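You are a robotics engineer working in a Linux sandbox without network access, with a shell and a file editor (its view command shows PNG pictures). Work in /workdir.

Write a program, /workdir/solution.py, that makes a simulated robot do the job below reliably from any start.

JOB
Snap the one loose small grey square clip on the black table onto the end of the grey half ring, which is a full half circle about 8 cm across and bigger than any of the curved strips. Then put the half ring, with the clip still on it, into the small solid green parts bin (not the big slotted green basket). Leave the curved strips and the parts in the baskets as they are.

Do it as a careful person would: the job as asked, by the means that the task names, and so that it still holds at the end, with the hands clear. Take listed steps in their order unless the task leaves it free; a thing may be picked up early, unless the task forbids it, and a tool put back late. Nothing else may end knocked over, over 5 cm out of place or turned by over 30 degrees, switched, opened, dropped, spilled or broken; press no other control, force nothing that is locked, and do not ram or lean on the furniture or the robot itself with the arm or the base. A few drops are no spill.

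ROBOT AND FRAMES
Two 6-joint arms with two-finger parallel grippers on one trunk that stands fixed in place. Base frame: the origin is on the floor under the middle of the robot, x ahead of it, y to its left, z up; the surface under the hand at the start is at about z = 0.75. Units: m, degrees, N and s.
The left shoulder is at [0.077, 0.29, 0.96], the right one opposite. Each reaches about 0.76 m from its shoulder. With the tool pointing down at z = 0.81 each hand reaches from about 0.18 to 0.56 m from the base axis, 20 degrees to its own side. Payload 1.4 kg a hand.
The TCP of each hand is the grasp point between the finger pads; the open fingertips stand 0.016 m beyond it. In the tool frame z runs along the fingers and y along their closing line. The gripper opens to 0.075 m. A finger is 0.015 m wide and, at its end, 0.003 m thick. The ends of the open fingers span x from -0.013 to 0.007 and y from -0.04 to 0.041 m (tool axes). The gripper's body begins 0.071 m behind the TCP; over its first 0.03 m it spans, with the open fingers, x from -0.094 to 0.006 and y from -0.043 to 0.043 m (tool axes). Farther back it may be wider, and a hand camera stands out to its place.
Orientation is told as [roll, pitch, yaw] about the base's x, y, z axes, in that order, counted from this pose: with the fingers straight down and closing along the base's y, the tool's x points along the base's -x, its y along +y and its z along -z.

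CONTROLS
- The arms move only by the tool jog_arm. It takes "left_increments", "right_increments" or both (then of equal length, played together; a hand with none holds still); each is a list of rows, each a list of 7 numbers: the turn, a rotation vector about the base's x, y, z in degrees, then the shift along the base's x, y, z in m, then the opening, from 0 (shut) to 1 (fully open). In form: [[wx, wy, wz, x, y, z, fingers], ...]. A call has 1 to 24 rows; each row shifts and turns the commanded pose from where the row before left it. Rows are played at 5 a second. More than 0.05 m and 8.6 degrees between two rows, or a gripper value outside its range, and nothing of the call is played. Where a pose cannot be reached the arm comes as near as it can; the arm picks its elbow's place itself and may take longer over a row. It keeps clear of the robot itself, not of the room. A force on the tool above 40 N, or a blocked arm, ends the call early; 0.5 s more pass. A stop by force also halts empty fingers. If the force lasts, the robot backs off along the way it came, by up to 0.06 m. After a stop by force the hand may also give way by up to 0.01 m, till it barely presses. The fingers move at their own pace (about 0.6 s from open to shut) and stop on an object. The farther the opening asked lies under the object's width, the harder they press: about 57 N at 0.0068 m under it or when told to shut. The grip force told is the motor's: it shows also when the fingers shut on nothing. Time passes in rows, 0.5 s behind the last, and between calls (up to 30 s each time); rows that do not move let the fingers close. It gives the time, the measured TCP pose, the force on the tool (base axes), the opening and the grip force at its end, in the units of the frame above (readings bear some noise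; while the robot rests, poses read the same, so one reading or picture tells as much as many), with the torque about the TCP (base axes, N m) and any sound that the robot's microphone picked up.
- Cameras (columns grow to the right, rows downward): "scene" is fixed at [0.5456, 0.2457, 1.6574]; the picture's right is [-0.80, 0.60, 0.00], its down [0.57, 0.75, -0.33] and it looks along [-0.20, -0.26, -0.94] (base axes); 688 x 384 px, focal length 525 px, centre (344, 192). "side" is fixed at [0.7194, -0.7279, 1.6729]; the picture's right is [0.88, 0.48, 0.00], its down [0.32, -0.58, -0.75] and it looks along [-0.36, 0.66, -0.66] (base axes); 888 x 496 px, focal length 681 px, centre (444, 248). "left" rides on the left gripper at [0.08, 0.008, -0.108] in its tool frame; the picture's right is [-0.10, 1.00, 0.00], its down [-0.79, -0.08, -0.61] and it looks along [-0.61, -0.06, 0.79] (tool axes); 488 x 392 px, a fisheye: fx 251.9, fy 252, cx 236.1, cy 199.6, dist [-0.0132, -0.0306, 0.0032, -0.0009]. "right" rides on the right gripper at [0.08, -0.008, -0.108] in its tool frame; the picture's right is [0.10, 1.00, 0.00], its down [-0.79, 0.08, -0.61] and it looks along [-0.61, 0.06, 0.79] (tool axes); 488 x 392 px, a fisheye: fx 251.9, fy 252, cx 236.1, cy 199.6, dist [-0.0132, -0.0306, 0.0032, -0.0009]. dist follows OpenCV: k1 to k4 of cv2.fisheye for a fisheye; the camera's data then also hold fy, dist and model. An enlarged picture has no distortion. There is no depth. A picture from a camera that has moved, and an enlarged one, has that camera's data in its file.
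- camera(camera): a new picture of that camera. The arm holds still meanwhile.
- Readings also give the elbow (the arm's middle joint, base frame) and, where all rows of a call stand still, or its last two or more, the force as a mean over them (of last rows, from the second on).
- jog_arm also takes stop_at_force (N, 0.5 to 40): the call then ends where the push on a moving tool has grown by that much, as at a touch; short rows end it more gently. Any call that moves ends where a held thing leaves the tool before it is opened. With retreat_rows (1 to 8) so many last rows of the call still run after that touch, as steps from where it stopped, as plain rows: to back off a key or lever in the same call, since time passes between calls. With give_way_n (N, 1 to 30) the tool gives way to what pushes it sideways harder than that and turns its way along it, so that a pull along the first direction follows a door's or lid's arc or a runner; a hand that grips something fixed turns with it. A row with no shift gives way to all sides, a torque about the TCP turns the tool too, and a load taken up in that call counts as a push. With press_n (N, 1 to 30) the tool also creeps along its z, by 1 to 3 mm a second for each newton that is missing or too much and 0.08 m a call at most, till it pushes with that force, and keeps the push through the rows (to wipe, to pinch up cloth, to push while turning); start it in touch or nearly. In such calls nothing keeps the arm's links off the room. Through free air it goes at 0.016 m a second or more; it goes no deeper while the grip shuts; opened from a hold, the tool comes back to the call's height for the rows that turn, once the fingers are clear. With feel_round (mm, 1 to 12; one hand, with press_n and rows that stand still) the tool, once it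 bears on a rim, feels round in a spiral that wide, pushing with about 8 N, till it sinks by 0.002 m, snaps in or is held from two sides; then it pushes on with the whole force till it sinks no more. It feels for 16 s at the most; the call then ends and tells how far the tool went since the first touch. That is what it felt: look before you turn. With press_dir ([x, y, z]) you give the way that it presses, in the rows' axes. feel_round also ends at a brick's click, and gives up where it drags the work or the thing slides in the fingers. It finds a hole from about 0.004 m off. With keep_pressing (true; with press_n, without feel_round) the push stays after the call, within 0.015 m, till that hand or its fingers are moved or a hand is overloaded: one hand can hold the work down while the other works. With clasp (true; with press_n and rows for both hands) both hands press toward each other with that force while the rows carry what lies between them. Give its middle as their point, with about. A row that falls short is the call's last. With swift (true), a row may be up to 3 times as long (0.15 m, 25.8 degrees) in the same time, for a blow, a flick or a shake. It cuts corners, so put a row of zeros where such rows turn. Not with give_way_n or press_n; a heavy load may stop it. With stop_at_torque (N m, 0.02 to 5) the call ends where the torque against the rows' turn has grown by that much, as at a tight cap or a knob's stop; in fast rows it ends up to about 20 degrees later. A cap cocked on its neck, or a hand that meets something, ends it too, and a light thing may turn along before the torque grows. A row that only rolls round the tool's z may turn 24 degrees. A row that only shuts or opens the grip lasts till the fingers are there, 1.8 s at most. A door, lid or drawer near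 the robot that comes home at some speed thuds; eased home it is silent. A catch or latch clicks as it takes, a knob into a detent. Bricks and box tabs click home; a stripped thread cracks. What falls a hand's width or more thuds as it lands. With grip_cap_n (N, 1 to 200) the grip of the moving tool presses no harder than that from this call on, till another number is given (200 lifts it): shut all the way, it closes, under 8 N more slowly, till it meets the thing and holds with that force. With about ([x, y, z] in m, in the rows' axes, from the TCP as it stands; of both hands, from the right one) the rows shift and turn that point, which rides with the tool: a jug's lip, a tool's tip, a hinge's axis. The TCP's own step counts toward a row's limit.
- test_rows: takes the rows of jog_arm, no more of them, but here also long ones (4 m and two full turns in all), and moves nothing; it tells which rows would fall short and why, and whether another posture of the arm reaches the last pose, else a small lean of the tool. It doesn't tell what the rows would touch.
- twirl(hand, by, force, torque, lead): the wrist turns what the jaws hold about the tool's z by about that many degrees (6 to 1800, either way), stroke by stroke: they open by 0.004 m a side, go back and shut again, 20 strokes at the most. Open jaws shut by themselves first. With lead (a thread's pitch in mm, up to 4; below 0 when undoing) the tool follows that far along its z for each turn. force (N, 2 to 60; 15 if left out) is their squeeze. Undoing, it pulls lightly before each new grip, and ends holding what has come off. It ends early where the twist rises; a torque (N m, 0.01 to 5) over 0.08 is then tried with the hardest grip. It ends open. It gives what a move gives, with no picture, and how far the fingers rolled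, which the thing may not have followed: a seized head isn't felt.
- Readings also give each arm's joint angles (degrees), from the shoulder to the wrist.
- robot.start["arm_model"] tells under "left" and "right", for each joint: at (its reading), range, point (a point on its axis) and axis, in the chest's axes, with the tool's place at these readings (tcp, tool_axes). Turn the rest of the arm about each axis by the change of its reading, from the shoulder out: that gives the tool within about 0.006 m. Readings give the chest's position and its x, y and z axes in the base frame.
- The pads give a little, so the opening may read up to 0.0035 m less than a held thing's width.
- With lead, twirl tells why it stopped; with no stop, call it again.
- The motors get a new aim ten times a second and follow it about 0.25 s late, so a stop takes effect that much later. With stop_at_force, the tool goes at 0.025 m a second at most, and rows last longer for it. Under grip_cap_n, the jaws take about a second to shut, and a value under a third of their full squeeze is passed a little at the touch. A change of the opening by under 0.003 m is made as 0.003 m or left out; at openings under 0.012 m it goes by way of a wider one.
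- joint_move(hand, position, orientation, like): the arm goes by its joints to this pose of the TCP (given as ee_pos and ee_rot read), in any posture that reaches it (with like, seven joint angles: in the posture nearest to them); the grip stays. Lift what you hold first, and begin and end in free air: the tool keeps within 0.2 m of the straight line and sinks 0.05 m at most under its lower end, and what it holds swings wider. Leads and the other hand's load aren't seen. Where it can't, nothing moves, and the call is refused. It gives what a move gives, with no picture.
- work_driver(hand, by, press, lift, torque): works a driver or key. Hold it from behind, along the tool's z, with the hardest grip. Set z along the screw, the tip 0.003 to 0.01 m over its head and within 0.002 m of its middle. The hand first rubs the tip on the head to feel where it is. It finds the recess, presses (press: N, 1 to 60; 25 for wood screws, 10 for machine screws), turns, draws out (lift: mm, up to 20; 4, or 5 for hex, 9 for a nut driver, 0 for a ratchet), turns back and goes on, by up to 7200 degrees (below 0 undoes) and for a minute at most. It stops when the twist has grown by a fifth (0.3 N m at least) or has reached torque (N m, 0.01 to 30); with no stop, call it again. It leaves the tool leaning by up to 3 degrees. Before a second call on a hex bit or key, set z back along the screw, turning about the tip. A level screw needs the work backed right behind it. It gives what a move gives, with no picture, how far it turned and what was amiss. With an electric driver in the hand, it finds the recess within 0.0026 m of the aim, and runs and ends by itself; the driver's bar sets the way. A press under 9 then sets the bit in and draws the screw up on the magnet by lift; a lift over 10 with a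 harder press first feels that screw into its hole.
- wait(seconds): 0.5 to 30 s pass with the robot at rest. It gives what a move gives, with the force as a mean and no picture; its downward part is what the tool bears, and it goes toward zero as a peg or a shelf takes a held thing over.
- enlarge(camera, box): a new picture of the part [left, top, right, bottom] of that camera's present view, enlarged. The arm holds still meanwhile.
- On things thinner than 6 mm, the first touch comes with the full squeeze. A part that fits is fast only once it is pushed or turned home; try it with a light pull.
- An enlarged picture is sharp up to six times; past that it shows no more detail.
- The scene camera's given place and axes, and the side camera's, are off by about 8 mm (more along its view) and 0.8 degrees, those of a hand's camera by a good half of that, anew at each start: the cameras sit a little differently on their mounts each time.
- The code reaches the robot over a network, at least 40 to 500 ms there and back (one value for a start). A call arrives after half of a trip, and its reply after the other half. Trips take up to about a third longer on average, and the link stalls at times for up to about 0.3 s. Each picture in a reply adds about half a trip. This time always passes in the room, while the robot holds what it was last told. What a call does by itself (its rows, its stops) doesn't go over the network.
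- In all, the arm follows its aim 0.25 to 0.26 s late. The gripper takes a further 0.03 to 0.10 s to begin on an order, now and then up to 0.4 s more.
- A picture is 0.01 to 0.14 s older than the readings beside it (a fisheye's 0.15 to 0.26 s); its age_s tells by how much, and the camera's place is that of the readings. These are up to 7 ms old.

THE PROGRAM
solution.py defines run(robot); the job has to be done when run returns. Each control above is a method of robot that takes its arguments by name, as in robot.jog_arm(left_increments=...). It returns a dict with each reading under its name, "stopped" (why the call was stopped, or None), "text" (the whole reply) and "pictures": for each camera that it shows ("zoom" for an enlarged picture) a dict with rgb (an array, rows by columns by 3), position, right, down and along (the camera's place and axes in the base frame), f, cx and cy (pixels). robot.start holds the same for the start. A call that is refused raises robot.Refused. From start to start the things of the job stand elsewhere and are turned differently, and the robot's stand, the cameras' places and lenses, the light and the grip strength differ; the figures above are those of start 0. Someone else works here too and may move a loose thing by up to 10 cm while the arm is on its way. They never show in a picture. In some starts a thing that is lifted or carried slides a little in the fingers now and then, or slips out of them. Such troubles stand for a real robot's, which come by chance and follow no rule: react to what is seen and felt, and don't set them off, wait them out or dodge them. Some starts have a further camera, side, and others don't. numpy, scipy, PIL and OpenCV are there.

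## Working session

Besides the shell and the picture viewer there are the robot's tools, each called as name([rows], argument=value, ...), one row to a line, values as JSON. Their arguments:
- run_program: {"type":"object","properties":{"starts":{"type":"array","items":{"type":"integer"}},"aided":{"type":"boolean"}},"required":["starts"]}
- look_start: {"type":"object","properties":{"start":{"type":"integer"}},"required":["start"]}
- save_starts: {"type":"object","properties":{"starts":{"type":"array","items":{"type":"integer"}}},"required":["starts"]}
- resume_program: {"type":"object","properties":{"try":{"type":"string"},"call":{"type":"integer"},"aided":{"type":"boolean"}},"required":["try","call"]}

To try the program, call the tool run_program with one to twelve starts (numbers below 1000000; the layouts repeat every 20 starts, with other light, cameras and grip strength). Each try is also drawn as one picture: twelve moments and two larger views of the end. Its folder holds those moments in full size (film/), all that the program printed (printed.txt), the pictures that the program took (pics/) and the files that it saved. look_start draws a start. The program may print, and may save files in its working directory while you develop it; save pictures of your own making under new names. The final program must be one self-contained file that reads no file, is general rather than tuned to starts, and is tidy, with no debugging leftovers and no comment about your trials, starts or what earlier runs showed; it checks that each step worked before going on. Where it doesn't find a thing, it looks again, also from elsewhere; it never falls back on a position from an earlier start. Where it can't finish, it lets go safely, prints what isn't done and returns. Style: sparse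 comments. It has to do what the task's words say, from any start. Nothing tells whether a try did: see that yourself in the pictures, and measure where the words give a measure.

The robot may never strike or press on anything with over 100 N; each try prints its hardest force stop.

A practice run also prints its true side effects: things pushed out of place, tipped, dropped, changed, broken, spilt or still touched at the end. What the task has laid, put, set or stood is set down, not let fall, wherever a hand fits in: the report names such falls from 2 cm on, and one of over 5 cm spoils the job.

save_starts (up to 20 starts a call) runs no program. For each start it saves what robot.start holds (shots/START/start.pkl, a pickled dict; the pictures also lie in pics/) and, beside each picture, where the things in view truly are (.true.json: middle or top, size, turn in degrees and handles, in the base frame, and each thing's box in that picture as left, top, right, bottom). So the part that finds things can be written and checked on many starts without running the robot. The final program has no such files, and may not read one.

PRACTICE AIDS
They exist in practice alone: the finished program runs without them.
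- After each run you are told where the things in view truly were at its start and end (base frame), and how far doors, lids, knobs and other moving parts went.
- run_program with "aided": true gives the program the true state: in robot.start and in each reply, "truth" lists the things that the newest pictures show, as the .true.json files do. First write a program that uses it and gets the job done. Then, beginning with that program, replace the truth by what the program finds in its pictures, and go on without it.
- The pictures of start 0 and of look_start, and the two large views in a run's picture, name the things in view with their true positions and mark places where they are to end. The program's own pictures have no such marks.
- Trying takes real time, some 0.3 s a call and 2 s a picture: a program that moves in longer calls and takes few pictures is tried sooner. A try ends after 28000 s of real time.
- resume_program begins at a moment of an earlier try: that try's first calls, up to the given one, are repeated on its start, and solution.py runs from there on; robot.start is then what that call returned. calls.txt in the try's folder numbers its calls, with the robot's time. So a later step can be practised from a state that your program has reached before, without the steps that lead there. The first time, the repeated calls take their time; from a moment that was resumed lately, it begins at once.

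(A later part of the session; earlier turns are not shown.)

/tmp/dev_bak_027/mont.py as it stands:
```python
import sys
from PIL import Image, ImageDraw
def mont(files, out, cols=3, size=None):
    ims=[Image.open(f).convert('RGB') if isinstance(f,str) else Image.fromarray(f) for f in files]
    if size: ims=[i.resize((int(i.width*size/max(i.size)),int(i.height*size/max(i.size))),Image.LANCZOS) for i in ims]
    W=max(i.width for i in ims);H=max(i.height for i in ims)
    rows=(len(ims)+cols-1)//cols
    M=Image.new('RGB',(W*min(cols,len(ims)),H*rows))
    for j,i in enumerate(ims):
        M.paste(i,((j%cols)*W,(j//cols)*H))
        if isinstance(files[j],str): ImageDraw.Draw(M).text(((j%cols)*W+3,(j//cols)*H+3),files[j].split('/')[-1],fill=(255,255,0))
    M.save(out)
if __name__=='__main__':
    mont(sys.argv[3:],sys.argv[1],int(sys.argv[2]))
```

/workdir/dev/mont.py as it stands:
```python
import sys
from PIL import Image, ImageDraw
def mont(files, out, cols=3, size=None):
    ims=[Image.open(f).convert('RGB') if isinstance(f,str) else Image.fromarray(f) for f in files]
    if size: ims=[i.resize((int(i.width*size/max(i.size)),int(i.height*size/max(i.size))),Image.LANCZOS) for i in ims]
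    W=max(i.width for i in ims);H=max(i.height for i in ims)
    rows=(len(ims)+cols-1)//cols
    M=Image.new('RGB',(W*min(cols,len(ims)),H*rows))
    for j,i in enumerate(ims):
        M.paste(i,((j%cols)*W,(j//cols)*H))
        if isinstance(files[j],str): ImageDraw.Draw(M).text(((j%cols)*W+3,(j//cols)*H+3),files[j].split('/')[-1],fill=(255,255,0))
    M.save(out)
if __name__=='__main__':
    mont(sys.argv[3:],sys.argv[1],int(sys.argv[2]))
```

run_program(starts=[2,10,11,13,14,15,16,17,18,19])

```text
start 2: the program ran to its end; ended at 460 s after 362 calls; force stops 0; side effects: none; picture: runs/050_start2/film.png
truly, at the start (base frame, m): half ring middle [0.452, 0.025, 0.754], turned -103.0 degrees; green spare bin middle [0.566, 0.245, 0.787], turned -112.0 degrees; grey clip middle [0.427, -0.12, 0.752], turned -90.0 degrees; counter key middle [0.479, -0.24, 0.808], slid to -0.0 (shut 0.0, open 0.006); tally counter middle [0.475, -0.24, 0.773], turned -90.0 degrees; reset knob middle [0.477, -0.269, 0.78], turned to -0.0 degrees (shut 0.0, open 360.0)
truly, at the end (base frame, m): half ring middle [0.64, 0.172, 0.759], turned 86.0 degrees; green spare bin middle [0.634, 0.172, 0.787], turned -112.0 degrees; counter key middle [0.479, -0.24, 0.808], slid to -0.0 (shut 0.0, open 0.006); reset knob middle [0.477, -0.269, 0.78], turned to -0.0 degrees (shut 0.0, open 360.0); tally counter middle [0.475, -0.24, 0.773], turned -90.0 degrees; parts scale tare button middle [0.464, -0.473, 0.769], slid to -0.0 (shut 0.0, open 0.002); parts scale middle [0.55, -0.418, 0.759], turned -90.0 degrees; grey clip middle [0.648, 0.135, 0.762], turned 92.0 degrees
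truly, parts that move: counter key slides from 0 (shut) to 6 (open) mm: -0 at the start, -0 to -0 on the way, -0 at the end; reset knob turns from 0 (shut) to 360 (open) degrees: -0 at the start, -0 to -0 on the way, -0 at the end; parts scale tare button slides from 0 (shut) to 2 (open) mm: -0 at the start, -0 to -0 on the way, -0 at the end
FAULT ('ring', 'line_up')
Trying again: the ring slipped out of the fingers.
Trying again: the bin is no longer where it was.
Done: the half ring lies in the bin with the clip on its end.

start 10: the program ran to its end; ended at 977 s after 712 calls; force stops 0; side effects: none; picture: runs/050_start10/film.png
truly, at the start (base frame, m): half ring middle [0.402, -0.025, 0.754], turned -103.0 degrees; green spare bin middle [0.492, 0.285, 0.787], turned 97.0 degrees; grey clip middle [0.377, -0.17, 0.752], turned -90.0 degrees; counter key middle [0.429, -0.29, 0.808], slid to -0.0 (shut 0.0, open 0.006); tally counter middle [0.425, -0.29, 0.773], turned -90.0 degrees; reset knob middle [0.427, -0.319, 0.78], turned to -0.0 degrees (shut 0.0, open 360.0)
truly, at the end (base frame, m): half ring middle [0.49, 0.301, 0.759], turned 42.0 degrees; green spare bin middle [0.492, 0.285, 0.787], turned 97.0 degrees; counter key middle [0.429, -0.29, 0.808], slid to -0.0 (shut 0.0, open 0.006); tally counter middle [0.425, -0.29, 0.773], turned -90.0 degrees; reset knob middle [0.427, -0.319, 0.78], turned to -0.0 degrees (shut 0.0, open 360.0); grey clip middle [0.525, 0.317, 0.762], turned 58.0 degrees; parts scale tare button middle [0.414, -0.523, 0.769], slid to -0.0 (shut 0.0, open 0.002); parts scale middle [0.5, -0.468, 0.759], turned -90.0 degrees; small screwdriver middle [0.666, -0.235, 0.757], turned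 -140.0 degrees
truly, parts that move: counter key slides from 0 (shut) to 6 (open) mm: -0 at the start, -0 to -0 on the way, -0 at the end; reset knob turns from 0 (shut) to 360 (open) degrees: -0 at the start, -0 to -0 on the way, -0 at the end; parts scale tare button slides from 0 (shut) to 2 (open) mm: -0 at the start, -0 to -0 on the way, -0 at the end
FAULT ('clip', 'enter')
Trying again: the clip slipped out of the fingers.
Trying again: the ring's tip and the clip cannot be made out.
Trying again: the ring's tip and the clip cannot be made out.
Trying again: the ring's tip and the clip cannot be made out.
Trying again: the ring's tip and the clip cannot be made out.
Trying again: the ring's tip and the clip cannot be made out.
Done: the half ring lies in the bin with the clip on its end.

start 11: the program ran to its end; ended at 176 s after 156 calls; force stops 0; side effects: none; picture: runs/050_start11/film.png
truly, at the start (base frame, m): half ring middle [0.402, -0.075, 0.754], turned -103.0 degrees; green spare bin middle [0.548, 0.183, 0.787], turned 67.0 degrees; grey clip middle [0.377, -0.22, 0.752], turned -90.0 degrees; counter key middle [0.429, -0.34, 0.808], slid to -0.0 (shut 0.0, open 0.006); tally counter middle [0.425, -0.34, 0.773], turned -90.0 degrees; reset knob middle [0.427, -0.369, 0.78], turned to -0.0 degrees (shut 0.0, open 360.0)
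truly, at the end (base frame, m): half ring middle [0.541, 0.179, 0.759], turned 63.0 degrees; green spare bin middle [0.548, 0.183, 0.787], turned 67.0 degrees; counter key middle [0.429, -0.34, 0.808], slid to -0.0 (shut 0.0, open 0.006); tally counter middle [0.425, -0.34, 0.773], turned -90.0 degrees; reset knob middle [0.427, -0.369, 0.78], turned to -0.0 degrees (shut 0.0, open 360.0); grey clip middle [0.567, 0.206, 0.762], turned 55.0 degrees; parts scale middle [0.5, -0.518, 0.759], turned -90.0 degrees; parts scale tare button middle [0.414, -0.573, 0.769], slid to -0.0 (shut 0.0, open 0.002); small screwdriver middle [0.666, -0.285, 0.757], turned -140.0 degrees
truly, parts that move: counter key slides from 0 (shut) to 6 (open) mm: -0 at the start, -0 to -0 on the way, -0 at the end; reset knob turns from 0 (shut) to 360 (open) degrees: -0 at the start, -0 to -0 on the way, -0 at the end; parts scale tare button slides from 0 (shut) to 2 (open) mm: -0 at the start, -0 to -0 on the way, -0 at the end
FAULT ('clip', 'snap')
Done: the half ring lies in the bin with the clip on its end.

start 13: the program ran to its end; ended at 426 s after 299 calls; force stops 0; side effects: none; picture: runs/050_start13/film.png
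truly, at the start (base frame, m): half ring middle [0.402, -0.025, 0.754], turned -103.0 degrees; green spare bin middle [0.488, 0.239, 0.787], turned -4.0 degrees; grey clip middle [0.377, -0.17, 0.752], turned -90.0 degrees; counter key middle [0.429, -0.29, 0.808], slid to -0.0 (shut 0.0, open 0.006); tally counter middle [0.425, -0.29, 0.773], turned -90.0 degrees; reset knob middle [0.427, -0.319, 0.78], turned to -0.0 degrees (shut 0.0, open 360.0)
truly, at the end (base frame, m): half ring middle [0.485, 0.247, 0.759], turned -8.0 degrees; green spare bin middle [0.49, 0.241, 0.787], turned -3.0 degrees; counter key middle [0.429, -0.29, 0.808], slid to -0.0 (shut 0.0, open 0.006); tally counter middle [0.425, -0.29, 0.773], turned -90.0 degrees; reset knob middle [0.427, -0.319, 0.78], turned to -0.0 degrees (shut 0.0, open 360.0); grey clip middle [0.52, 0.231, 0.762], turned -18.0 degrees; parts scale tare button middle [0.414, -0.523, 0.769], slid to -0.0 (shut 0.0, open 0.002); parts scale middle [0.5, -0.468, 0.759], turned -90.0 degrees; small screwdriver middle [0.666, -0.235, 0.757], turned -140.0 degrees
truly, parts that move: counter key slides from 0 (shut) to 6 (open) mm: -0 at the start, -0 to -0 on the way, -0 at the end; reset knob turns from 0 (shut) to 360 (open) degrees: -0 at the start, -0 to -0 on the way, -0 at the end; parts scale tare button slides from 0 (shut) to 2 (open) mm: -0 at the start, -0 to -0 on the way, -0 at the end
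FAULT ('clip', 'line_up')
Trying again: the ring is no longer where it was.
Trying again: the clip slipped out of the fingers.
Done: the half ring lies in the bin with the clip on its end.

start 14: the program ran to its end; ended at 587 s after 409 calls; force stops 0; side effects: none; picture: runs/050_start14/film.png
truly, at the start (base frame, m): half ring middle [0.452, -0.025, 0.754], turned -103.0 degrees; green spare bin middle [0.522, 0.203, 0.787], turned -129.0 degrees; grey clip middle [0.427, -0.17, 0.752], turned -90.0 degrees; counter key middle [0.479, -0.29, 0.808], slid to -0.0 (shut 0.0, open 0.006); tally counter middle [0.475, -0.29, 0.773], turned -90.0 degrees; reset knob middle [0.477, -0.319, 0.78], turned to -0.0 degrees (shut 0.0, open 360.0)
truly, at the end (base frame, m): half ring middle [0.51, 0.199, 0.759], turned 108.0 degrees; green spare bin middle [0.522, 0.203, 0.787], turned -129.0 degrees; counter key middle [0.479, -0.29, 0.808], slid to -0.0 (shut 0.0, open 0.006); tally counter middle [0.475, -0.29, 0.773], turned -90.0 degrees; reset knob middle [0.477, -0.319, 0.78], turned to -0.0 degrees (shut 0.0, open 360.0); grey clip middle [0.531, 0.168, 0.762], turned 118.0 degrees; parts scale tare button middle [0.464, -0.523, 0.769], slid to -0.0 (shut 0.0, open 0.002); parts scale middle [0.55, -0.468, 0.759], turned -90.0 degrees
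truly, parts that move: counter key slides from 0 (shut) to 6 (open) mm: -0 at the start, -0 to -0 on the way, -0 at the end; reset knob turns from 0 (shut) to 360 (open) degrees: -0 at the start, -0 to -0 on the way, -0 at the end; parts scale tare button slides from 0 (shut) to 2 (open) mm: -0 at the start, -0 to -0 on the way, -0 at the end
FAULT ('ring', 'snap')
Trying again: the ring slipped out of the fingers.
Done: the half ring lies in the bin with the clip on its end.

start 15: the program ran to its end; ended at 634 s after 371 calls; force stops 0; side effects: none; picture: runs/050_start15/film.png
truly, at the start (base frame, m): half ring middle [0.402, 0.025, 0.754], turned -103.0 degrees; green spare bin middle [0.521, 0.279, 0.787], turned 26.0 degrees; grey clip middle [0.377, -0.12, 0.752], turned -90.0 degrees; counter key middle [0.429, -0.24, 0.808], slid to -0.0 (shut 0.0, open 0.006); tally counter middle [0.425, -0.24, 0.773], turned -90.0 degrees; reset knob middle [0.427, -0.269, 0.78], turned to -0.0 degrees (shut 0.0, open 360.0)
truly, at the end (base frame, m): half ring middle [0.355, -0.005, 0.754], turned -72.0 degrees; green spare bin middle [0.521, 0.279, 0.787], turned 26.0 degrees; counter key middle [0.429, -0.24, 0.808], slid to -0.0 (shut 0.0, open 0.006); reset knob middle [0.427, -0.269, 0.78], turned to -0.0 degrees (shut 0.0, open 360.0); tally counter middle [0.425, -0.24, 0.773], turned -90.0 degrees; grey clip middle [0.193, 0.058, 0.757], turned 27.0 degrees; parts scale tare button middle [0.414, -0.473, 0.769], slid to -0.0 (shut 0.0, open 0.002); parts scale middle [0.5, -0.418, 0.759], turned -90.0 degrees; small screwdriver middle [0.666, -0.185, 0.757], turned -140.0 degrees
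truly, parts that move: counter key slides from 0 (shut) to 6 (open) mm: -0 at the start, -0 to -0 on the way, -0 at the end; reset knob turns from 0 (shut) to 360 (open) degrees: -0 at the start, -0 to -0 on the way, -0 at the end; parts scale tare button slides from 0 (shut) to 2 (open) mm: -0 at the start, -0 to -0 on the way, -0 at the end
FAULT ('clip', 'line_up')
Trying again: the clip slipped out of the fingers.
Trying again: the clip cannot be found.
Trying again: the clip cannot be found.
Giving up: the clip cannot be found.
Not done: the clip is not on the half ring, and the ring is not in the bin.

start 16: the program ran to its end; ended at 280 s after 193 calls; force stops 0; side effects: none; picture: runs/050_start16/film.png
truly, at the start (base frame, m): half ring middle [0.402, -0.025, 0.754], turned -103.0 degrees; green spare bin middle [0.55, 0.247, 0.787], turned 106.0 degrees; parts scale tare button middle [0.414, -0.523, 0.769], slid to -0.0 (shut 0.0, open 0.002); counter key middle [0.429, -0.29, 0.808], slid to -0.0 (shut 0.0, open 0.006); reset knob middle [0.427, -0.319, 0.78], turned to -0.0 degrees (shut 0.0, open 360.0); tally counter middle [0.425, -0.29, 0.773], turned -90.0 degrees; parts scale middle [0.5, -0.468, 0.759], turned -90.0 degrees; grey clip middle [0.377, -0.17, 0.752], turned -90.0 degrees
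truly, at the end (base frame, m): half ring middle [0.543, 0.248, 0.759], turned 117.0 degrees; green spare bin middle [0.55, 0.247, 0.787], turned 106.0 degrees; counter key middle [0.429, -0.29, 0.808], slid to -0.0 (shut 0.0, open 0.006); tally counter middle [0.425, -0.29, 0.773], turned -90.0 degrees; reset knob middle [0.427, -0.319, 0.78], turned to -0.0 degrees (shut 0.0, open 360.0); grey clip middle [0.569, 0.221, 0.762], turned 114.0 degrees; parts scale tare button middle [0.414, -0.523, 0.769], slid to -0.0 (shut 0.0, open 0.002); parts scale middle [0.5, -0.468, 0.759], turned -90.0 degrees; small screwdriver middle [0.666, -0.235, 0.757], turned -140.0 degrees
truly, parts that move: parts scale tare button slides from 0 (shut) to 2 (open) mm: -0 at the start, -0 to -0 on the way, -0 at the end; counter key slides from 0 (shut) to 6 (open) mm: -0 at the start, -0 to -0 on the way, -0 at the end; reset knob turns from 0 (shut) to 360 (open) degrees: -0 at the start, -0 to -0 on the way, -0 at the end
FAULT ('ring', 'deliver')
Trying again: the ring slipped out of the fingers.
Done: the half ring lies in the bin with the clip on its end.

start 17: the program ran to its end; ended at 267 s after 203 calls; force stops 0; side effects: none; picture: runs/050_start17/film.png
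truly, at the start (base frame, m): half ring middle [0.402, -0.075, 0.754], turned -103.0 degrees; green spare bin middle [0.536, 0.187, 0.787], turned 30.0 degrees; grey clip middle [0.377, -0.22, 0.752], turned -90.0 degrees; counter key middle [0.429, -0.34, 0.808], slid to -0.0 (shut 0.0, open 0.006); tally counter middle [0.425, -0.34, 0.773], turned -90.0 degrees; reset knob middle [0.427, -0.369, 0.78], turned to -0.0 degrees (shut 0.0, open 360.0)
truly, at the end (base frame, m): half ring middle [0.53, 0.189, 0.759], turned 27.0 degrees; green spare bin middle [0.536, 0.187, 0.787], turned 30.0 degrees; counter key middle [0.429, -0.34, 0.808], slid to -0.0 (shut 0.0, open 0.006); tally counter middle [0.425, -0.34, 0.773], turned -90.0 degrees; reset knob middle [0.427, -0.369, 0.78], turned to -0.0 degrees (shut 0.0, open 360.0); grey clip middle [0.567, 0.196, 0.762], turned 20.0 degrees; parts scale middle [0.5, -0.518, 0.759], turned -90.0 degrees; parts scale tare button middle [0.414, -0.573, 0.769], slid to -0.0 (shut 0.0, open 0.002); small screwdriver middle [0.666, -0.285, 0.757], turned -140.0 degrees
truly, parts that move: counter key slides from 0 (shut) to 6 (open) mm: -0 at the start, -0 to -0 on the way, -0 at the end; reset knob turns from 0 (shut) to 360 (open) degrees: -0 at the start, -0 to -0 on the way, -0 at the end; parts scale tare button slides from 0 (shut) to 2 (open) mm: -0 at the start, -0 to -0 on the way, -0 at the end
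FAULT ('ring', 'line_up')
Trying again: the ring slipped out of the fingers.
Done: the half ring lies in the bin with the clip on its end.

start 18: the program ran to its end; ended at 362 s after 271 calls; force stops 0; side effects: none; picture: runs/050_start18/film.png
truly, at the start (base frame, m): half ring middle [0.452, -0.025, 0.754], turned -103.0 degrees; green spare bin middle [0.534, 0.212, 0.787], turned 130.0 degrees; grey clip middle [0.427, -0.17, 0.752], turned -90.0 degrees; counter key middle [0.479, -0.29, 0.808], slid to -0.0 (shut 0.0, open 0.006); tally counter middle [0.475, -0.29, 0.773], turned -90.0 degrees; reset knob middle [0.477, -0.319, 0.78], turned to -0.0 degrees (shut 0.0, open 360.0)
truly, at the end (base frame, m): half ring middle [0.521, 0.221, 0.759], turned 70.0 degrees; green spare bin middle [0.534, 0.212, 0.787], turned 130.0 degrees; counter key middle [0.479, -0.29, 0.808], slid to -0.0 (shut 0.0, open 0.006); tally counter middle [0.475, -0.29, 0.773], turned -90.0 degrees; reset knob middle [0.477, -0.319, 0.78], turned to -0.0 degrees (shut 0.0, open 360.0); grey clip middle [0.544, 0.251, 0.762], turned 63.0 degrees; parts scale tare button middle [0.464, -0.523, 0.769], slid to -0.0 (shut 0.0, open 0.002); parts scale middle [0.55, -0.468, 0.759], turned -90.0 degrees
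truly, parts that move: counter key slides from 0 (shut) to 6 (open) mm: -0 at the start, -0 to -0 on the way, -0 at the end; reset knob turns from 0 (shut) to 360 (open) degrees: -0 at the start, -0 to -0 on the way, -0 at the end; parts scale tare button slides from 0 (shut) to 2 (open) mm: -0 at the start, -0 to -0 on the way, -0 at the end
FAULT ('clip', 'enter')
Trying again: the clip slipped out of the fingers.
Done: the half ring lies in the bin with the clip on its end.

start 19: the program ran to its end; ended at 844 s after 666 calls; force stops 0; side effects: none; picture: runs/050_start19/film.png
truly, at the start (base frame, m): half ring middle [0.402, -0.025, 0.754], turned -103.0 degrees; green spare bin middle [0.479, 0.263, 0.787], turned -84.0 degrees; parts scale tare button middle [0.414, -0.523, 0.769], slid to -0.0 (shut 0.0, open 0.002); counter key middle [0.429, -0.29, 0.808], slid to -0.0 (shut 0.0, open 0.006); reset knob middle [0.427, -0.319, 0.78], turned to -0.0 degrees (shut 0.0, open 360.0); tally counter middle [0.425, -0.29, 0.773], turned -90.0 degrees; parts scale middle [0.5, -0.468, 0.759], turned -90.0 degrees; grey clip middle [0.377, -0.17, 0.752], turned -90.0 degrees
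truly, at the end (base frame, m): half ring middle [0.31, -0.019, 0.754], turned 179.0 degrees; green spare bin middle [0.479, 0.263, 0.787], turned -84.0 degrees; counter key middle [0.429, -0.29, 0.808], slid to -0.0 (shut 0.0, open 0.006); tally counter middle [0.425, -0.29, 0.773], turned -90.0 degrees; reset knob middle [0.427, -0.319, 0.78], turned to -0.0 degrees (shut 0.0, open 360.0); grey clip middle [0.325, 0.012, 0.752], turned -28.0 degrees; parts scale tare button middle [0.414, -0.523, 0.769], slid to -0.0 (shut 0.0, open 0.002); parts scale middle [0.5, -0.468, 0.759], turned -90.0 degrees; small screwdriver middle [0.666, -0.235, 0.757], turned -140.0 degrees
truly, parts that move: parts scale tare button slides from 0 (shut) to 2 (open) mm: -0 at the start, -0 to -0 on the way, -0 at the end; counter key slides from 0 (shut) to 6 (open) mm: -0 at the start, -0 to -0 on the way, -0 at the end; reset knob turns from 0 (shut) to 360 (open) degrees: -0 at the start, -0 to -0 on the way, -0 at the end
FAULT ('clip', 'line_up')
Trying again: the ring is no longer where it was.
Trying again: the clip slipped out of the fingers.
Trying again: the ring's tip and the clip cannot be made out.
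Trying again: the ring's tip and the clip cannot be made out.
Trying again: the ring's tip and the clip cannot be made out.
Trying again: the ring's tip and the clip cannot be made out.
Trying again: the ring's tip and the clip cannot be made out.
Trying again: the ring's tip and the clip cannot be made out.
Trying again: the ring's tip and the clip cannot be made out.
Trying again: the ring's tip and the clip cannot be made out.
Trying again: the ring's tip and the clip cannot be made out.
Trying again: the ring's tip and the clip cannot be made out.
Trying again: the ring's tip and the clip cannot be made out.
Trying again: the ring's tip and the clip cannot be made out.
Trying again: the ring's tip and the clip cannot be made out.
Trying again: the ring's tip and the clip cannot be made out.
Trying again: the ring's tip and the clip cannot be made out.
Giving up: the ring's tip and the clip cannot be made out.
Not done: the clip is not on the half ring, and the ring is not in the bin.
```

```bash
cd /workdir/runs; for s in 19 10; do echo == $s; sed -n '/injected/,$p' 050_start$s/log.txt | grep -E "TROUBLE|pair|search|meeting|held" | cut -c1-140 | sed -n '1,46p'; done; grep -B3 -A4 "ring is no" 050_start13/log.txt | cut -c1-140
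```

```text
== 19
[135 189] TROUBLE injected: lose clip [ 0.34 -0.04  0.83]
[136 189] held ring 0.767 [-0.14  0.18 -0.32] mm [-1.03 -0.37  0.1 ] deg opening 2.2
[138 195] held clip 0.216 [-12.25  -9.47  -2.12] mm [-11.19 -16.15   2.25] deg opening 0.0
[140 200] TROUBLE the clip slipped out of the fingers
[148 210] search clip 1 0.856 [398.69  31.01 756.11] mm [ 96.61 150.63  -0.25] deg
[151 218] held ring 0.787 [ 0.03  0.36 -0.  ] mm [-0.28  0.03 -0.25] deg opening 2.2
[155 224] held ring 0.788 [-0.05  0.03 -0.01] mm [-0.08 -0.11  0.12] deg opening 2.2
[172 246] search ring 2 0.889 [338.23 -33.93 755.2 ] mm [-64.96  74.04 -76.41] deg
[195 272] held ring 0.845 [ 4.45 -2.09  3.15] mm [0.43 6.18 1.06] deg opening 2.5
[221 302] held clip 0.803 [ 2.86  0.07 -0.77] mm [ 0.22  0.49 -0.05] deg opening 13.3
[221 302] meeting 0.08
[227 314] held ring 0.848 [-0.18  0.54 -0.16] mm [-0.65 -0.16 -0.09] deg opening 2.5
[229 317] held clip 0.729 [-0.09  0.01  0.09] mm [0.38 0.01 0.25] deg opening 13.3
[230 317] held ring 0.746 [ 0.16 -0.6  -0.03] mm [0.32 0.05 0.1 ] deg opening 2.5
[232 317] pair [0.72 0.85 0.59 0.83] X [32.29 -2.88 15.65] mm [-1.75 -2.51  1.69] deg 
[232 317] pair [0.72 0.41 0.58 0.84] X [32.49 -4.92 15.17] mm [-1.33 -2.98  2.23] deg 
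[232 317] pair [0.72 0.73 0.59 0.83] X [32.03 -2.79 15.57] mm [-1.82 -2.43  1.6 ] deg 
[236 323] pair [0.72 0.84 0.13 0.8 ] X [19.7   1.14 -5.42] mm [-0.78  0.83 -0.02] deg 
[237 323] held clip 0.421 [ 0.01 -0.04  0.1 ] mm [ 1.08  0.28 -0.03] deg opening 13.3
[238 323] held ring 0.763 [-0.13 -1.59 -0.3 ] mm [ 0.44 -0.68  0.71] deg opening 2.5
[240 323] pair [0.75 0.79 0.   0.88] X [ 19.05   1.36 -13.1 ] mm [-1.02 -2.28 -0.3 ] deg 
[240 323] pair [0.45 0.   0.3  0.88] X [ 96.68 -37.7    3.92] mm [-16.77 -18.7   -5.13] deg 
[240 323] pair [0.47 0.44 0.11 0.88] X [ 22.51  -2.8  -10.84] mm [-0.67  2.66  2.7 ] deg 
[243 333] TROUBLE the ring's tip and the clip cannot be made out
[243 333] meeting 0.08
[249 342] held ring 0.868 [-0.26  1.04  0.09] mm [-0.53 -0.01 -0.05] deg opening 2.5
[254 346] held clip 0.726 [ 0.18  0.01 -0.25] mm [-0.51  0.27  0.1 ] deg opening 13.3
[255 346] held ring 0.788 [ 0.13 -0.69 -0.1 ] mm [ 0.26 -0.04  0.13] deg opening 2.5
[257 346] pair [0.73 0.87 0.58 0.88] X [32.78 -0.97 17.13] mm [-1.   -1.97  1.54] deg 
[257 346] pair [0.72 0.75 0.59 0.89] X [33.03 -2.96 16.95] mm [-0.01 -2.15  2.18] deg 
[257 346] pair [0.72 0.55 0.14 0.9 ] X [34.75 -0.52  5.06] mm [0.73 1.76 1.18] deg 
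[263 355] pair [0.79 0.91 0.15 0.78] X [19.86  2.49 -3.27] mm [-0.05 -1.35  0.2 ] deg SLID [3.34 0.8 ]
[264 355] held clip 0.255 [-1.14 -0.08  4.45] mm [ 0.25 23.28  0.06] deg opening 13.3
[265 355] held ring 0.853 [ 0.13 -2.16 -0.28] mm [ 0.9  -0.58  0.54] deg opening 2.5
[267 355] pair [0.87 0.95 0.12 0.85] X [21.63  2.76 -7.4 ] mm [-0.1   2.18  0.22] deg 
[267 355] pair [0.34 0.04 0.47 0.85] X [79.78 11.9   8.17] mm [-14.59 -21.93  17.73] deg 
[267 355] pair [0.55 0.42 0.17 0.85] X [23.41  0.72 -6.96] mm [-0.5   2.13  1.66] deg 
[270 365] TROUBLE the ring's tip and the clip cannot be made out
[270 365] meeting 0.08
[276 374] held ring 0.864 [-0.42  1.35  0.  ] mm [-0.9  -0.14 -0.01] deg opening 2.5
[279 377] held clip 0.726 [ 0.21 -0.06 -0.24] mm [ 0.41  0.9  -0.02] deg opening 13.3
[280 377] held ring 0.808 [ 0.23 -1.1  -0.13] mm [ 0.49 -0.03  0.17] deg opening 2.5
[282 377] pair [0.72 0.85 0.58 0.86] X [31.81 -1.95 16.89] mm [-1.71 -2.46  1.88] deg 
[282 377] pair [0.71 0.71 0.59 0.84] X [32.04 -3.98 17.07] mm [-0.59 -2.32  2.39] deg 
[282 377] pair [0.72 0.67 0.58 0.81] X [31.71 -3.81 17.42] mm [-0.66 -1.06  1.97] deg 
[287 384] pair [0.74 0.81 0.15 0.88] X [19.08  1.48 -3.91] mm [-1.09 -0.39 -0.2 ] deg 
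== 10
[97 142] TROUBLE injected: lose clip [ 0.34 -0.04  0.83]
[99 149] held clip 0.042 [-5.77 -4.6  10.65] mm [-5.96 14.31  3.4 ] deg opening 0.0
[101 154] TROUBLE the clip slipped out of the fingers
[109 166] search clip 1 0.858 [356.18  -4.51 758.82] mm [-176.82  -10.83   -1.37] deg
[112 172] held ring 0.803 [-0.13  0.57 -0.06] mm [-0.4  -0.21 -0.33] deg opening 1.9
[116 179] held ring 0.753 [-0.01  0.23  0.06] mm [-0.04  0.05 -0.02] deg opening 1.9
[132 202] search ring 2 0.895 [354.39 112.29 761.99] mm [ -34.95  108.04 -101.84] deg
[161 243] held clip 0.595 [-0.02 -0.19 -1.36] mm [-0.53 -0.21 -0.09] deg opening 13.4
[162 243] held clip 0.591 [-0.05 -0.03 -0.1 ] mm [ 0.05 -0.03 -0.  ] deg opening 13.4
[167 255] held clip 0.549 [-0.2  -0.02 -0.28] mm [ 0.24 -0.54 -0.07] deg opening 13.4
[182 277] search clip 3 0.781 [324.93  -6.85 758.16] mm [  68.11 -165.87    0.77] deg
[204 312] held ring 0.777 [ 0.61 -0.8   1.28] mm [-0.49  0.04  0.95] deg opening 2.2
[227 345] held clip 0.564 [-0.95  0.25 -1.67] mm [-0.46 -0.31  0.05] deg opening 13.4
[227 345] meeting 0.08
[233 357] held ring 0.76 [-0.08  0.51 -0.19] mm [-0.52 -0.23 -0.34] deg opening 2.2
[235 360] held clip 0.581 [-0.76 -0.17  1.16] mm [ 1.61 -0.27  0.87] deg opening 13.4
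[236 360] held ring 0.778 [-0.03 -0.02 -0.04] mm [-0.08 -0.04  0.01] deg opening 2.2
[238 360] pair [0.55 0.86 0.51 0.82] X [36.23 -0.22 17.31] mm [ 1.13  4.19 -1.26] deg 
[238 360] pair [0.55 0.29 0.5  0.82] X [36.27 -0.01 16.94] mm [-0.24  5.51 -2.7 ] deg 
[238 360] pair [0.55 0.36 0.01 0.82] X [33.22 -1.42  4.28] mm [-2.63  1.86  1.41] deg 
[243 368] pair [0.59 0.81 0.41 0.81] X [23.15  0.62 -6.85] mm [-0.27  0.77 -0.11] deg 
[244 368] held clip 0.38 [-0.06  4.29  0.59] mm [3.1  1.92 0.79] deg opening 13.4
[245 368] held ring 0.791 [ 0.04  0.03 -0.01] mm [ 0.   -0.03 -0.29] deg opening 2.2
[247 368] pair [0.59 0.81 0.32 0.83] X [23.08  1.02 -7.61] mm [1.54 1.39 0.66] deg 
[247 368] pair [0.38 0.19 0.   0.79] X [  7.08   1.66 -17.58] mm [-36.33  58.7   12.67] deg 
[247 368] pair [0.58 0.79 0.3  0.83] X [21.11  0.87 -5.45] mm [0.4  1.77 0.91] deg 
[252 377] pair [0.56 0.79 0.31 0.8 ] X [15.11  0.79 -7.55] mm [0.06 4.47 0.1 ] deg SLID [2.8  0.16]
[253 377] held clip 0.438 [-13.97   4.4   23.84] mm [1.89 6.28 1.24] deg opening 13.4
[254 377] held ring 0.792 [ 0.01 -0.08 -0.08] mm [-0.07 -0.05 -0.1 ] deg opening 2.2
[256 377] pair [0.55 0.8  0.25 0.85] X [ 3.23 -1.03 -2.9 ] mm [ 2.14 -5.88  0.13] deg 
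[256 377] pair [0.32 0.14 0.34 0.82] X [ 30.19 -12.68 -18.15] mm [ 2.75 -5.94  3.81] deg 
[256 377] pair [0.57 0.77 0.32 0.81] X [15.1   0.82 -7.18] mm [0.61 3.61 0.3 ] deg 
[259 386] pair [0.56 0.72 0.28 0.76] X [ 8.09 -1.28 -2.29] mm [-0.99  1.97 -0.04] deg 
[260 386] held clip 0.355 [-1.33 -0.27  2.44] mm [1.44 0.6  0.43] deg opening 13.4
[261 386] held ring 0.767 [ 0.04 -0.03 -0.03] mm [-0.05  0.04 -0.05] deg opening 2.2
[263 386] pair [0.55 0.71 0.31 0.8 ] X [ 8.23 -1.28 -2.33] mm [-0.12  1.49  0.9 ] deg 
[263 386] pair [0.43 0.18 0.31 0.8 ] X [-31.2  -29.53  -5.12] mm [-17.18  -0.9   -2.42] deg SLID [4.23 0.08]
[263 386] pair [0.55 0.71 0.28 0.81] X [ 8.22 -1.28 -2.32] mm [-0.08  1.38  0.83] deg 
[266 394] pair [0.55 0.73 0.3  0.77] X [ 9.4  -0.27 -2.52] mm [-0.99  4.51  0.33] deg SLID [3.02 0.1 ]
[269 398] pair [0.61 0.62 0.28 0.76] X [ 8.58 -0.02 -3.33] mm [-0.35  0.26 -1.38] deg SLID [2.32 0.07]
[270 398] held clip 0.344 [-2.91  2.21  3.59] mm [2.38 9.47 3.48] deg opening 13.4
[271 398] held ring 0.781 [-0.04  0.01 -0.02] mm [-0.04 -0.02  0.03] deg opening 2.2
[273 398] pair [0.6  0.7  0.19 0.81] X [ 8.25 -0.62 -3.72] mm [-0.82 -0.23 -0.3 ] deg 
[273 398] pair [0.36 0.13 0.6  0.8 ] X [ 23.73 -43.46  -0.52] mm [-32.58 -10.52  -2.04] deg SLID [5.62 0.15]
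[273 398] pair [0.6  0.66 0.2  0.8 ] X [ 8.4  -0.05 -3.27] mm [-0.51  0.15 -1.45] deg SLID [2.37 0.15]
[276 410] TROUBLE the ring's tip and the clip cannot be made out
[67 95] search clip 2 0.751 [299.07  97.29 750.75] mm [ -3.39 -12.35 152.2 ] deg
[67 95] posts 0 1.0
[71 105] sight ring 0.932 [  6.83   1.52 -73.49] mm [176.17  -1.67  34.71] deg
[71 105] TROUBLE the ring is no longer where it was
[75 109] clip on -0.418
[75 109] search ring 3 0.936 [362.5  -64.66 757.5 ] mm [-70.45 -64.87  71.46] deg
[75 109] posts 0 1.0
[82 126] sight ring 0.896 [19.74 -0.25 -5.65] mm [ 0.41 -2.47 -3.58] deg
```

```bash
cd /workdir/runs; grep -vE "pair|mouth|CLEAR|posts|over|sight bin" 050_start13/log.txt | cut -c1-140 | head -34; echo; grep -vE "pair|mouth|CLEAR|posts|over|sight bin" 050_start19/log.txt | cut -c1-140 | head -34;  python3 - <<'E'
import sys,glob; sys.path.insert(0,'/workdir/dev')
from mont import mont
g=lambda r,c,t='',k=-1: sorted(glob.glob(f'{r}/f*_c{c:03d}_*{t}*.jpg'))[k]
mont([g('050_start19',232,'pair',0),g('050_start19',236,'pair',0),g('050_start19',267,'pair',0),g('050_start10',269,'pair',0)],'/tmp/m.png',2,780)
E
```

```text
[3 3] calibrate left 0.879 [-6.7   2.74 -1.55] mm [ 0.21 -0.65 -0.24] deg
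[6 8] calibrate right 0.831 [-1.83  2.5   1.89] mm [0.01 0.11 0.27] deg
[12 15] search bin 2 0.739 [481.41 241.09 750.33] mm [-0.16  2.07 -5.05] deg
[18 25] search clip 2 0.892 [ 365.24 -185.34  756.48] mm [  4.94   6.29 175.09] deg
[23 35] clip on 0.3
[23 35] search ring 2 0.665 [437.62 -35.57 752.49] mm [59.06 87.78 81.3 ] deg
[27 42] sight clip 0.805 [-8.07 -8.28  1.01] mm [-1.95 -0.12  0.4 ] deg
[32 48] sight clip 0.807 [ 0.09 -2.11  1.1 ] mm [ 0.01 -0.28 -0.03] deg
[36 51] sight clip 0.806 [ 0.25 -1.43  0.12] mm [ 0.05 -0.    0.2 ] deg
[40 56] touch 11.372 [ 8.7 11.8 11.8 11.9]
[41 56] sight clip 0.788 [-1.5  -0.41 -0.5 ] mm [ 0.13  0.01 -0.17] deg
[41 56] at [ 0.59 -1.28 -0.07] mm [0.27 0.14 0.13] deg
[45 63] held clip 0.754 [0.75 0.16 0.55] mm [-0.09 -0.38  0.28] deg opening 13.2
[47 66] held clip 0.754 [-0.04  0.01 -0.08] mm [-0.01 -0.02 -0.02] deg opening 13.2
[51 74] held clip 0.664 [-0.02  0.02 -0.03] mm [ 0.28  0.04 -0.18] deg opening 13.2
[59 83] touch 12.0 [10.9 13.  16.  18.1 21.5 21.5 21.7]
[67 95] search clip 2 0.751 [299.07  97.29 750.75] mm [ -3.39 -12.35 152.2 ] deg
[71 105] sight ring 0.932 [  6.83   1.52 -73.49] mm [176.17  -1.67  34.71] deg
[71 105] TROUBLE the ring is no longer where it was
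[75 109] clip on -0.418
[75 109] search ring 3 0.936 [362.5  -64.66 757.5 ] mm [-70.45 -64.87  71.46] deg
[82 126] sight ring 0.896 [19.74 -0.25 -5.65] mm [ 0.41 -2.47 -3.58] deg
[87 131] sight ring 0.77 [ 1.05 -0.2  -1.89] mm [ 0.23 -1.03 -0.21] deg
[92 135] sight ring 0.783 [ 0.53 -0.42 -0.57] mm [-0.41  0.86 -0.02] deg
[96 140] touch 10.393 [ 5.1  9.7 10.6 10.7]
[97 140] sight ring 0.794 [-0.24  0.59 -0.15] mm [0.13 0.1  0.  ] deg
[97 140] at [1.22 0.56 1.08] mm [ 0.06  1.1  -0.3 ] deg
[101 146] held ring 0.739 [ 1.3  -0.62  1.63] mm [-0.67  1.43  1.14] deg opening 2.3
[109 164] sight clip 0.849 [-15.37  11.9    0.9 ] mm [12.63 -0.91 -2.92] deg
[114 169] sight clip 0.815 [-3.15 -2.    2.07] mm [-0.21  1.15  0.02] deg
[119 174] sight clip 0.808 [ 0.53 -0.3  -0.49] mm [ 0.05 -0.04  0.08] deg
[122 178] touch 13.279 [12.7 13.3 13.3]
[123 178] sight clip 0.802 [ 0.33 -0.95  0.06] mm [ 0.07 -0.13 -0.14] deg
[123 178] at [ 1.73  1.86 -0.04] mm [ 0.61 -0.21 -0.02] deg

[3 3] calibrate left 0.858 [ 2.4   1.16 -5.86] mm [-0.51 -0.02  0.  ] deg
[6 8] calibrate right 0.734 [ 3.17  2.52 -6.01] mm [ 0.13 -0.04 -0.27] deg
[12 15] search bin 2 0.739 [481.35 270.11 749.06] mm [  4.13   0.38 -86.19] deg
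[19 27] search clip 2 0.887 [ 376.24 -173.59  755.21] mm [ -1.61   1.37 179.18] deg
[24 36] clip on 0.298
[24 36] search ring 2 0.705 [441.25 -31.41 751.45] mm [54.89 87.16 86.15] deg
[28 42] sight clip 0.808 [ 1.38 -2.42  1.06] mm [-0.47 -0.42 -0.04] deg
[31 45] sight clip 0.823 [ 0.69 -1.88  0.01] mm [ 0.11 -0.36  0.06] deg
[36 49] sight clip 0.835 [ 0.63 -0.56  0.34] mm [-0.01 -0.1   0.09] deg
[41 55] touch 11.674 [ 7.9 10.7 13.1 13.2 13.4]
[42 55] sight clip 0.812 [-0.15 -0.63 -0.99] mm [ 0.08  0.1  -0.1 ] deg
[42 55] at [3.28 1.53 0.77] mm [ 0.37 -0.44  0.  ] deg
[46 61] held clip 0.758 [2.85 0.28 0.88] mm [-0.27 -0.42  0.02] deg opening 13.3
[48 64] held clip 0.757 [0.01 0.   0.01] mm [-0.02 -0.05 -0.02] deg opening 13.3
[53 72] held clip 0.735 [ 0.01 -0.01  0.02] mm [ 0.28  0.01 -0.09] deg opening 13.3
[60 80] touch 12.0 [13.1 16.4 17.9 19.7 19.9 19.9]
[68 92] search clip 2 0.81 [313.41  74.72 754.8 ] mm [ -3.85  -7.86 148.23] deg
[72 102] sight ring 0.922 [ 16.74   2.35 -71.92] mm [176.05   0.12  34.98] deg
[72 102] TROUBLE the ring is no longer where it was
[76 106] clip on -0.363
[76 106] search ring 2 0.915 [372.04 -51.31 757.08] mm [-69.71 -70.66  70.71] deg
[82 120] sight ring 0.884 [-7.69 -4.05  2.14] mm [-1.46  1.71 -0.79] deg
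[87 125] sight ring 0.803 [ 0.28 -0.99 -0.54] mm [ 0.   -0.08 -0.01] deg
[91 128] sight ring 0.798 [-0.06  0.54  0.72] mm [ 0.35  0.58 -0.4 ] deg
[95 133] touch 13.074 [11.9 13.  13.2 13.3]
[96 133] sight ring 0.806 [-0.16  0.75  0.78] mm [0.06 0.18 0.09] deg
[96 133] at [1.57 0.79 2.08] mm [ 0.75  0.94 -0.64] deg
[100 139] held ring 0.763 [ 0.72 -0.3   2.21] mm [0.06 0.9  0.6 ] deg opening 2.5
[108 155] sight clip 0.801 [ 8.84 -0.95  4.18] mm [ 5.82 -0.46  1.35] deg
[110 157] sight clip 0.853 [ 0.74  0.46 -0.55] mm [-0.31 -0.01  0.2 ] deg
[115 161] sight clip 0.785 [-0.87 -0.39  0.47] mm [ 0.15 -0.07 -0.15] deg
[120 166] sight clip 0.818 [ 0.3   0.53 -0.2 ] mm [-0.11  0.01  0.1 ] deg
[125 171] touch 10.281 [ 6.2  9.9 11.7 11.7 11.9]
[126 171] sight clip 0.838 [ 0.   -0.35 -0.94] mm [ 0.12 -0.02 -0.12] deg
```

View /tmp/m.png

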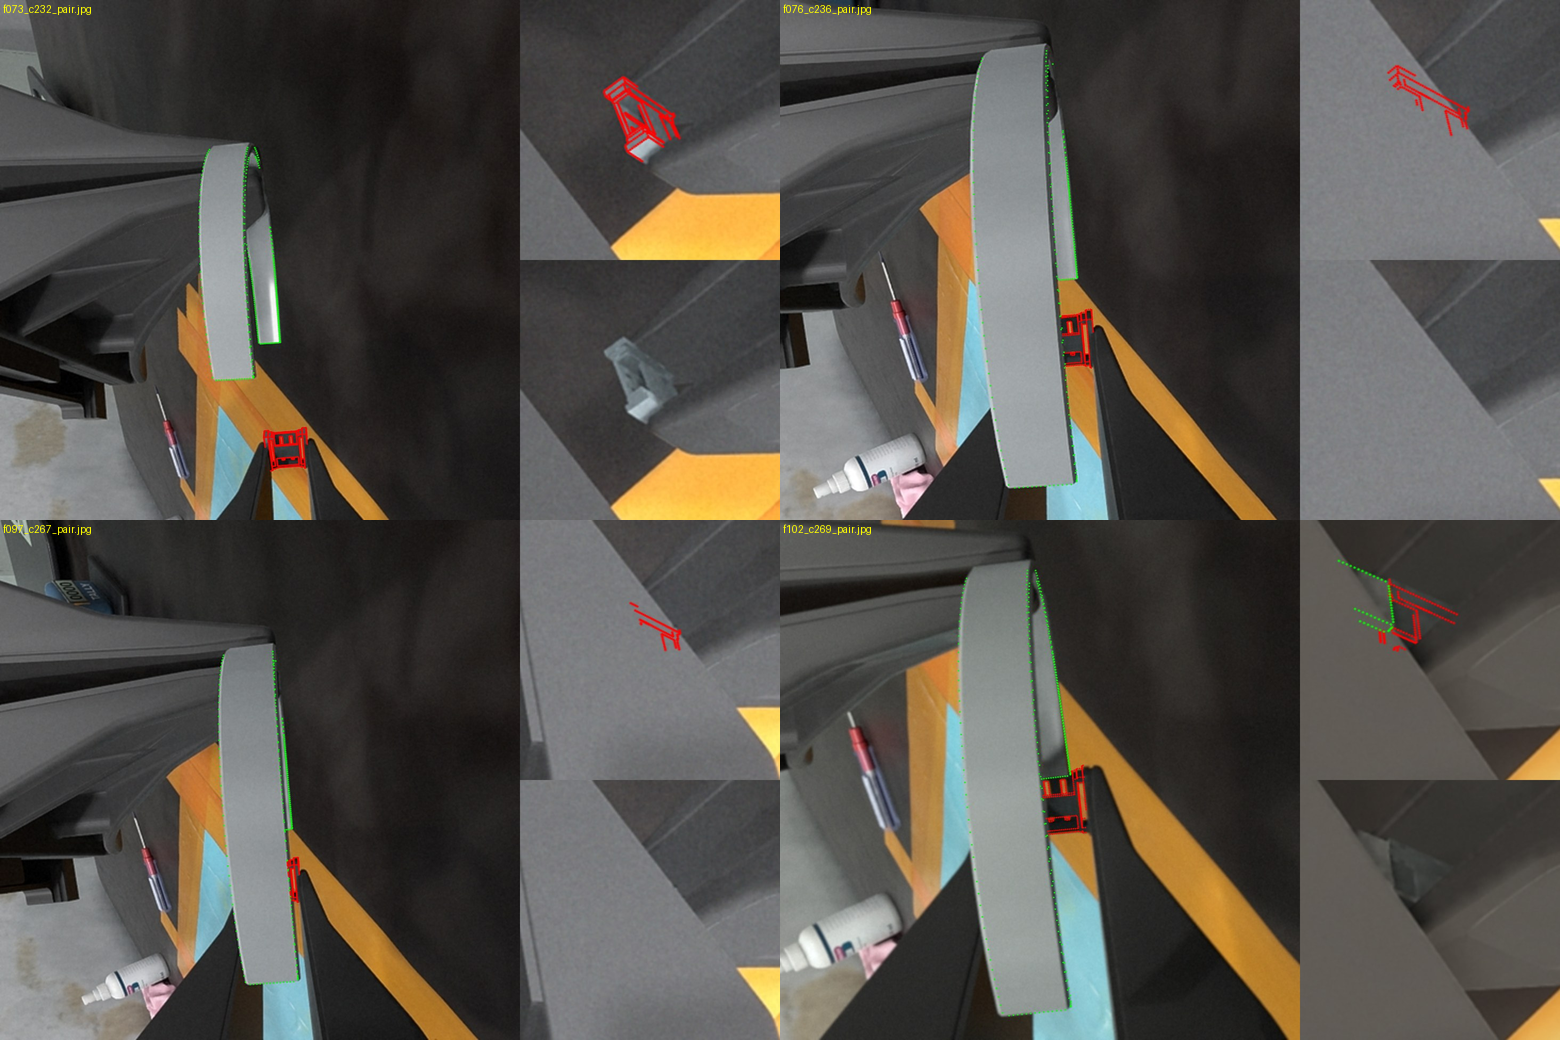

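```bash
cd /workdir; ls; ls dev; wc -l dev/p*.py dev/dbg.py; cat dev/build.sh; ls runs | tail -20
```

```text
__pycache__
dev
pics
runs
shots
solution.py
start0
base.py
build.sh
crop.py
dbg.py
e1.py
e2.py
e3.py
e4.py
e5.py
e6.py
e7.py
ed.py
fault.py
kin.py
lib.py
mont.py
off.py
p1_geom.py
p2_fit.py
p3_arm.py
p4_pair.py
p5_job.py
r.py
r2.py
sum.sh
t1.py
t10.py
t11.py
t12.py
t13.py
t14.py
t15.py
t16.py
t17.py
t18.py
t19.py
t2.py
t20.py
t21.py
t22.py
t23.py
t24.py
t25.py
t26.py
t27.py
t3.py
t4.py
t5.py
t6.py
t7.py
t8.py
t9.py
vis.py
  236 dev/p1_geom.py
  271 dev/p2_fit.py
  254 dev/p3_arm.py
  214 dev/p4_pair.py
  479 dev/p5_job.py
   97 dev/dbg.py
 1551 total
#!/bin/bash
cd /workdir
cat dev/p1_geom.py dev/dbg.py dev/p2_fit.py dev/p3_arm.py dev/p4_pair.py dev/p5_job.py > dev/lib.py
cat dev/lib.py "$@" > solution.py
python3 -m py_compile solution.py
047_start2
047_start3
047_start4
047_start5
047_start6
047_start7
047_start8
047_start9
048_start7
049_start7
050_start10
050_start11
050_start13
050_start14
050_start15
050_start16
050_start17
050_start18
050_start19
050_start2
```

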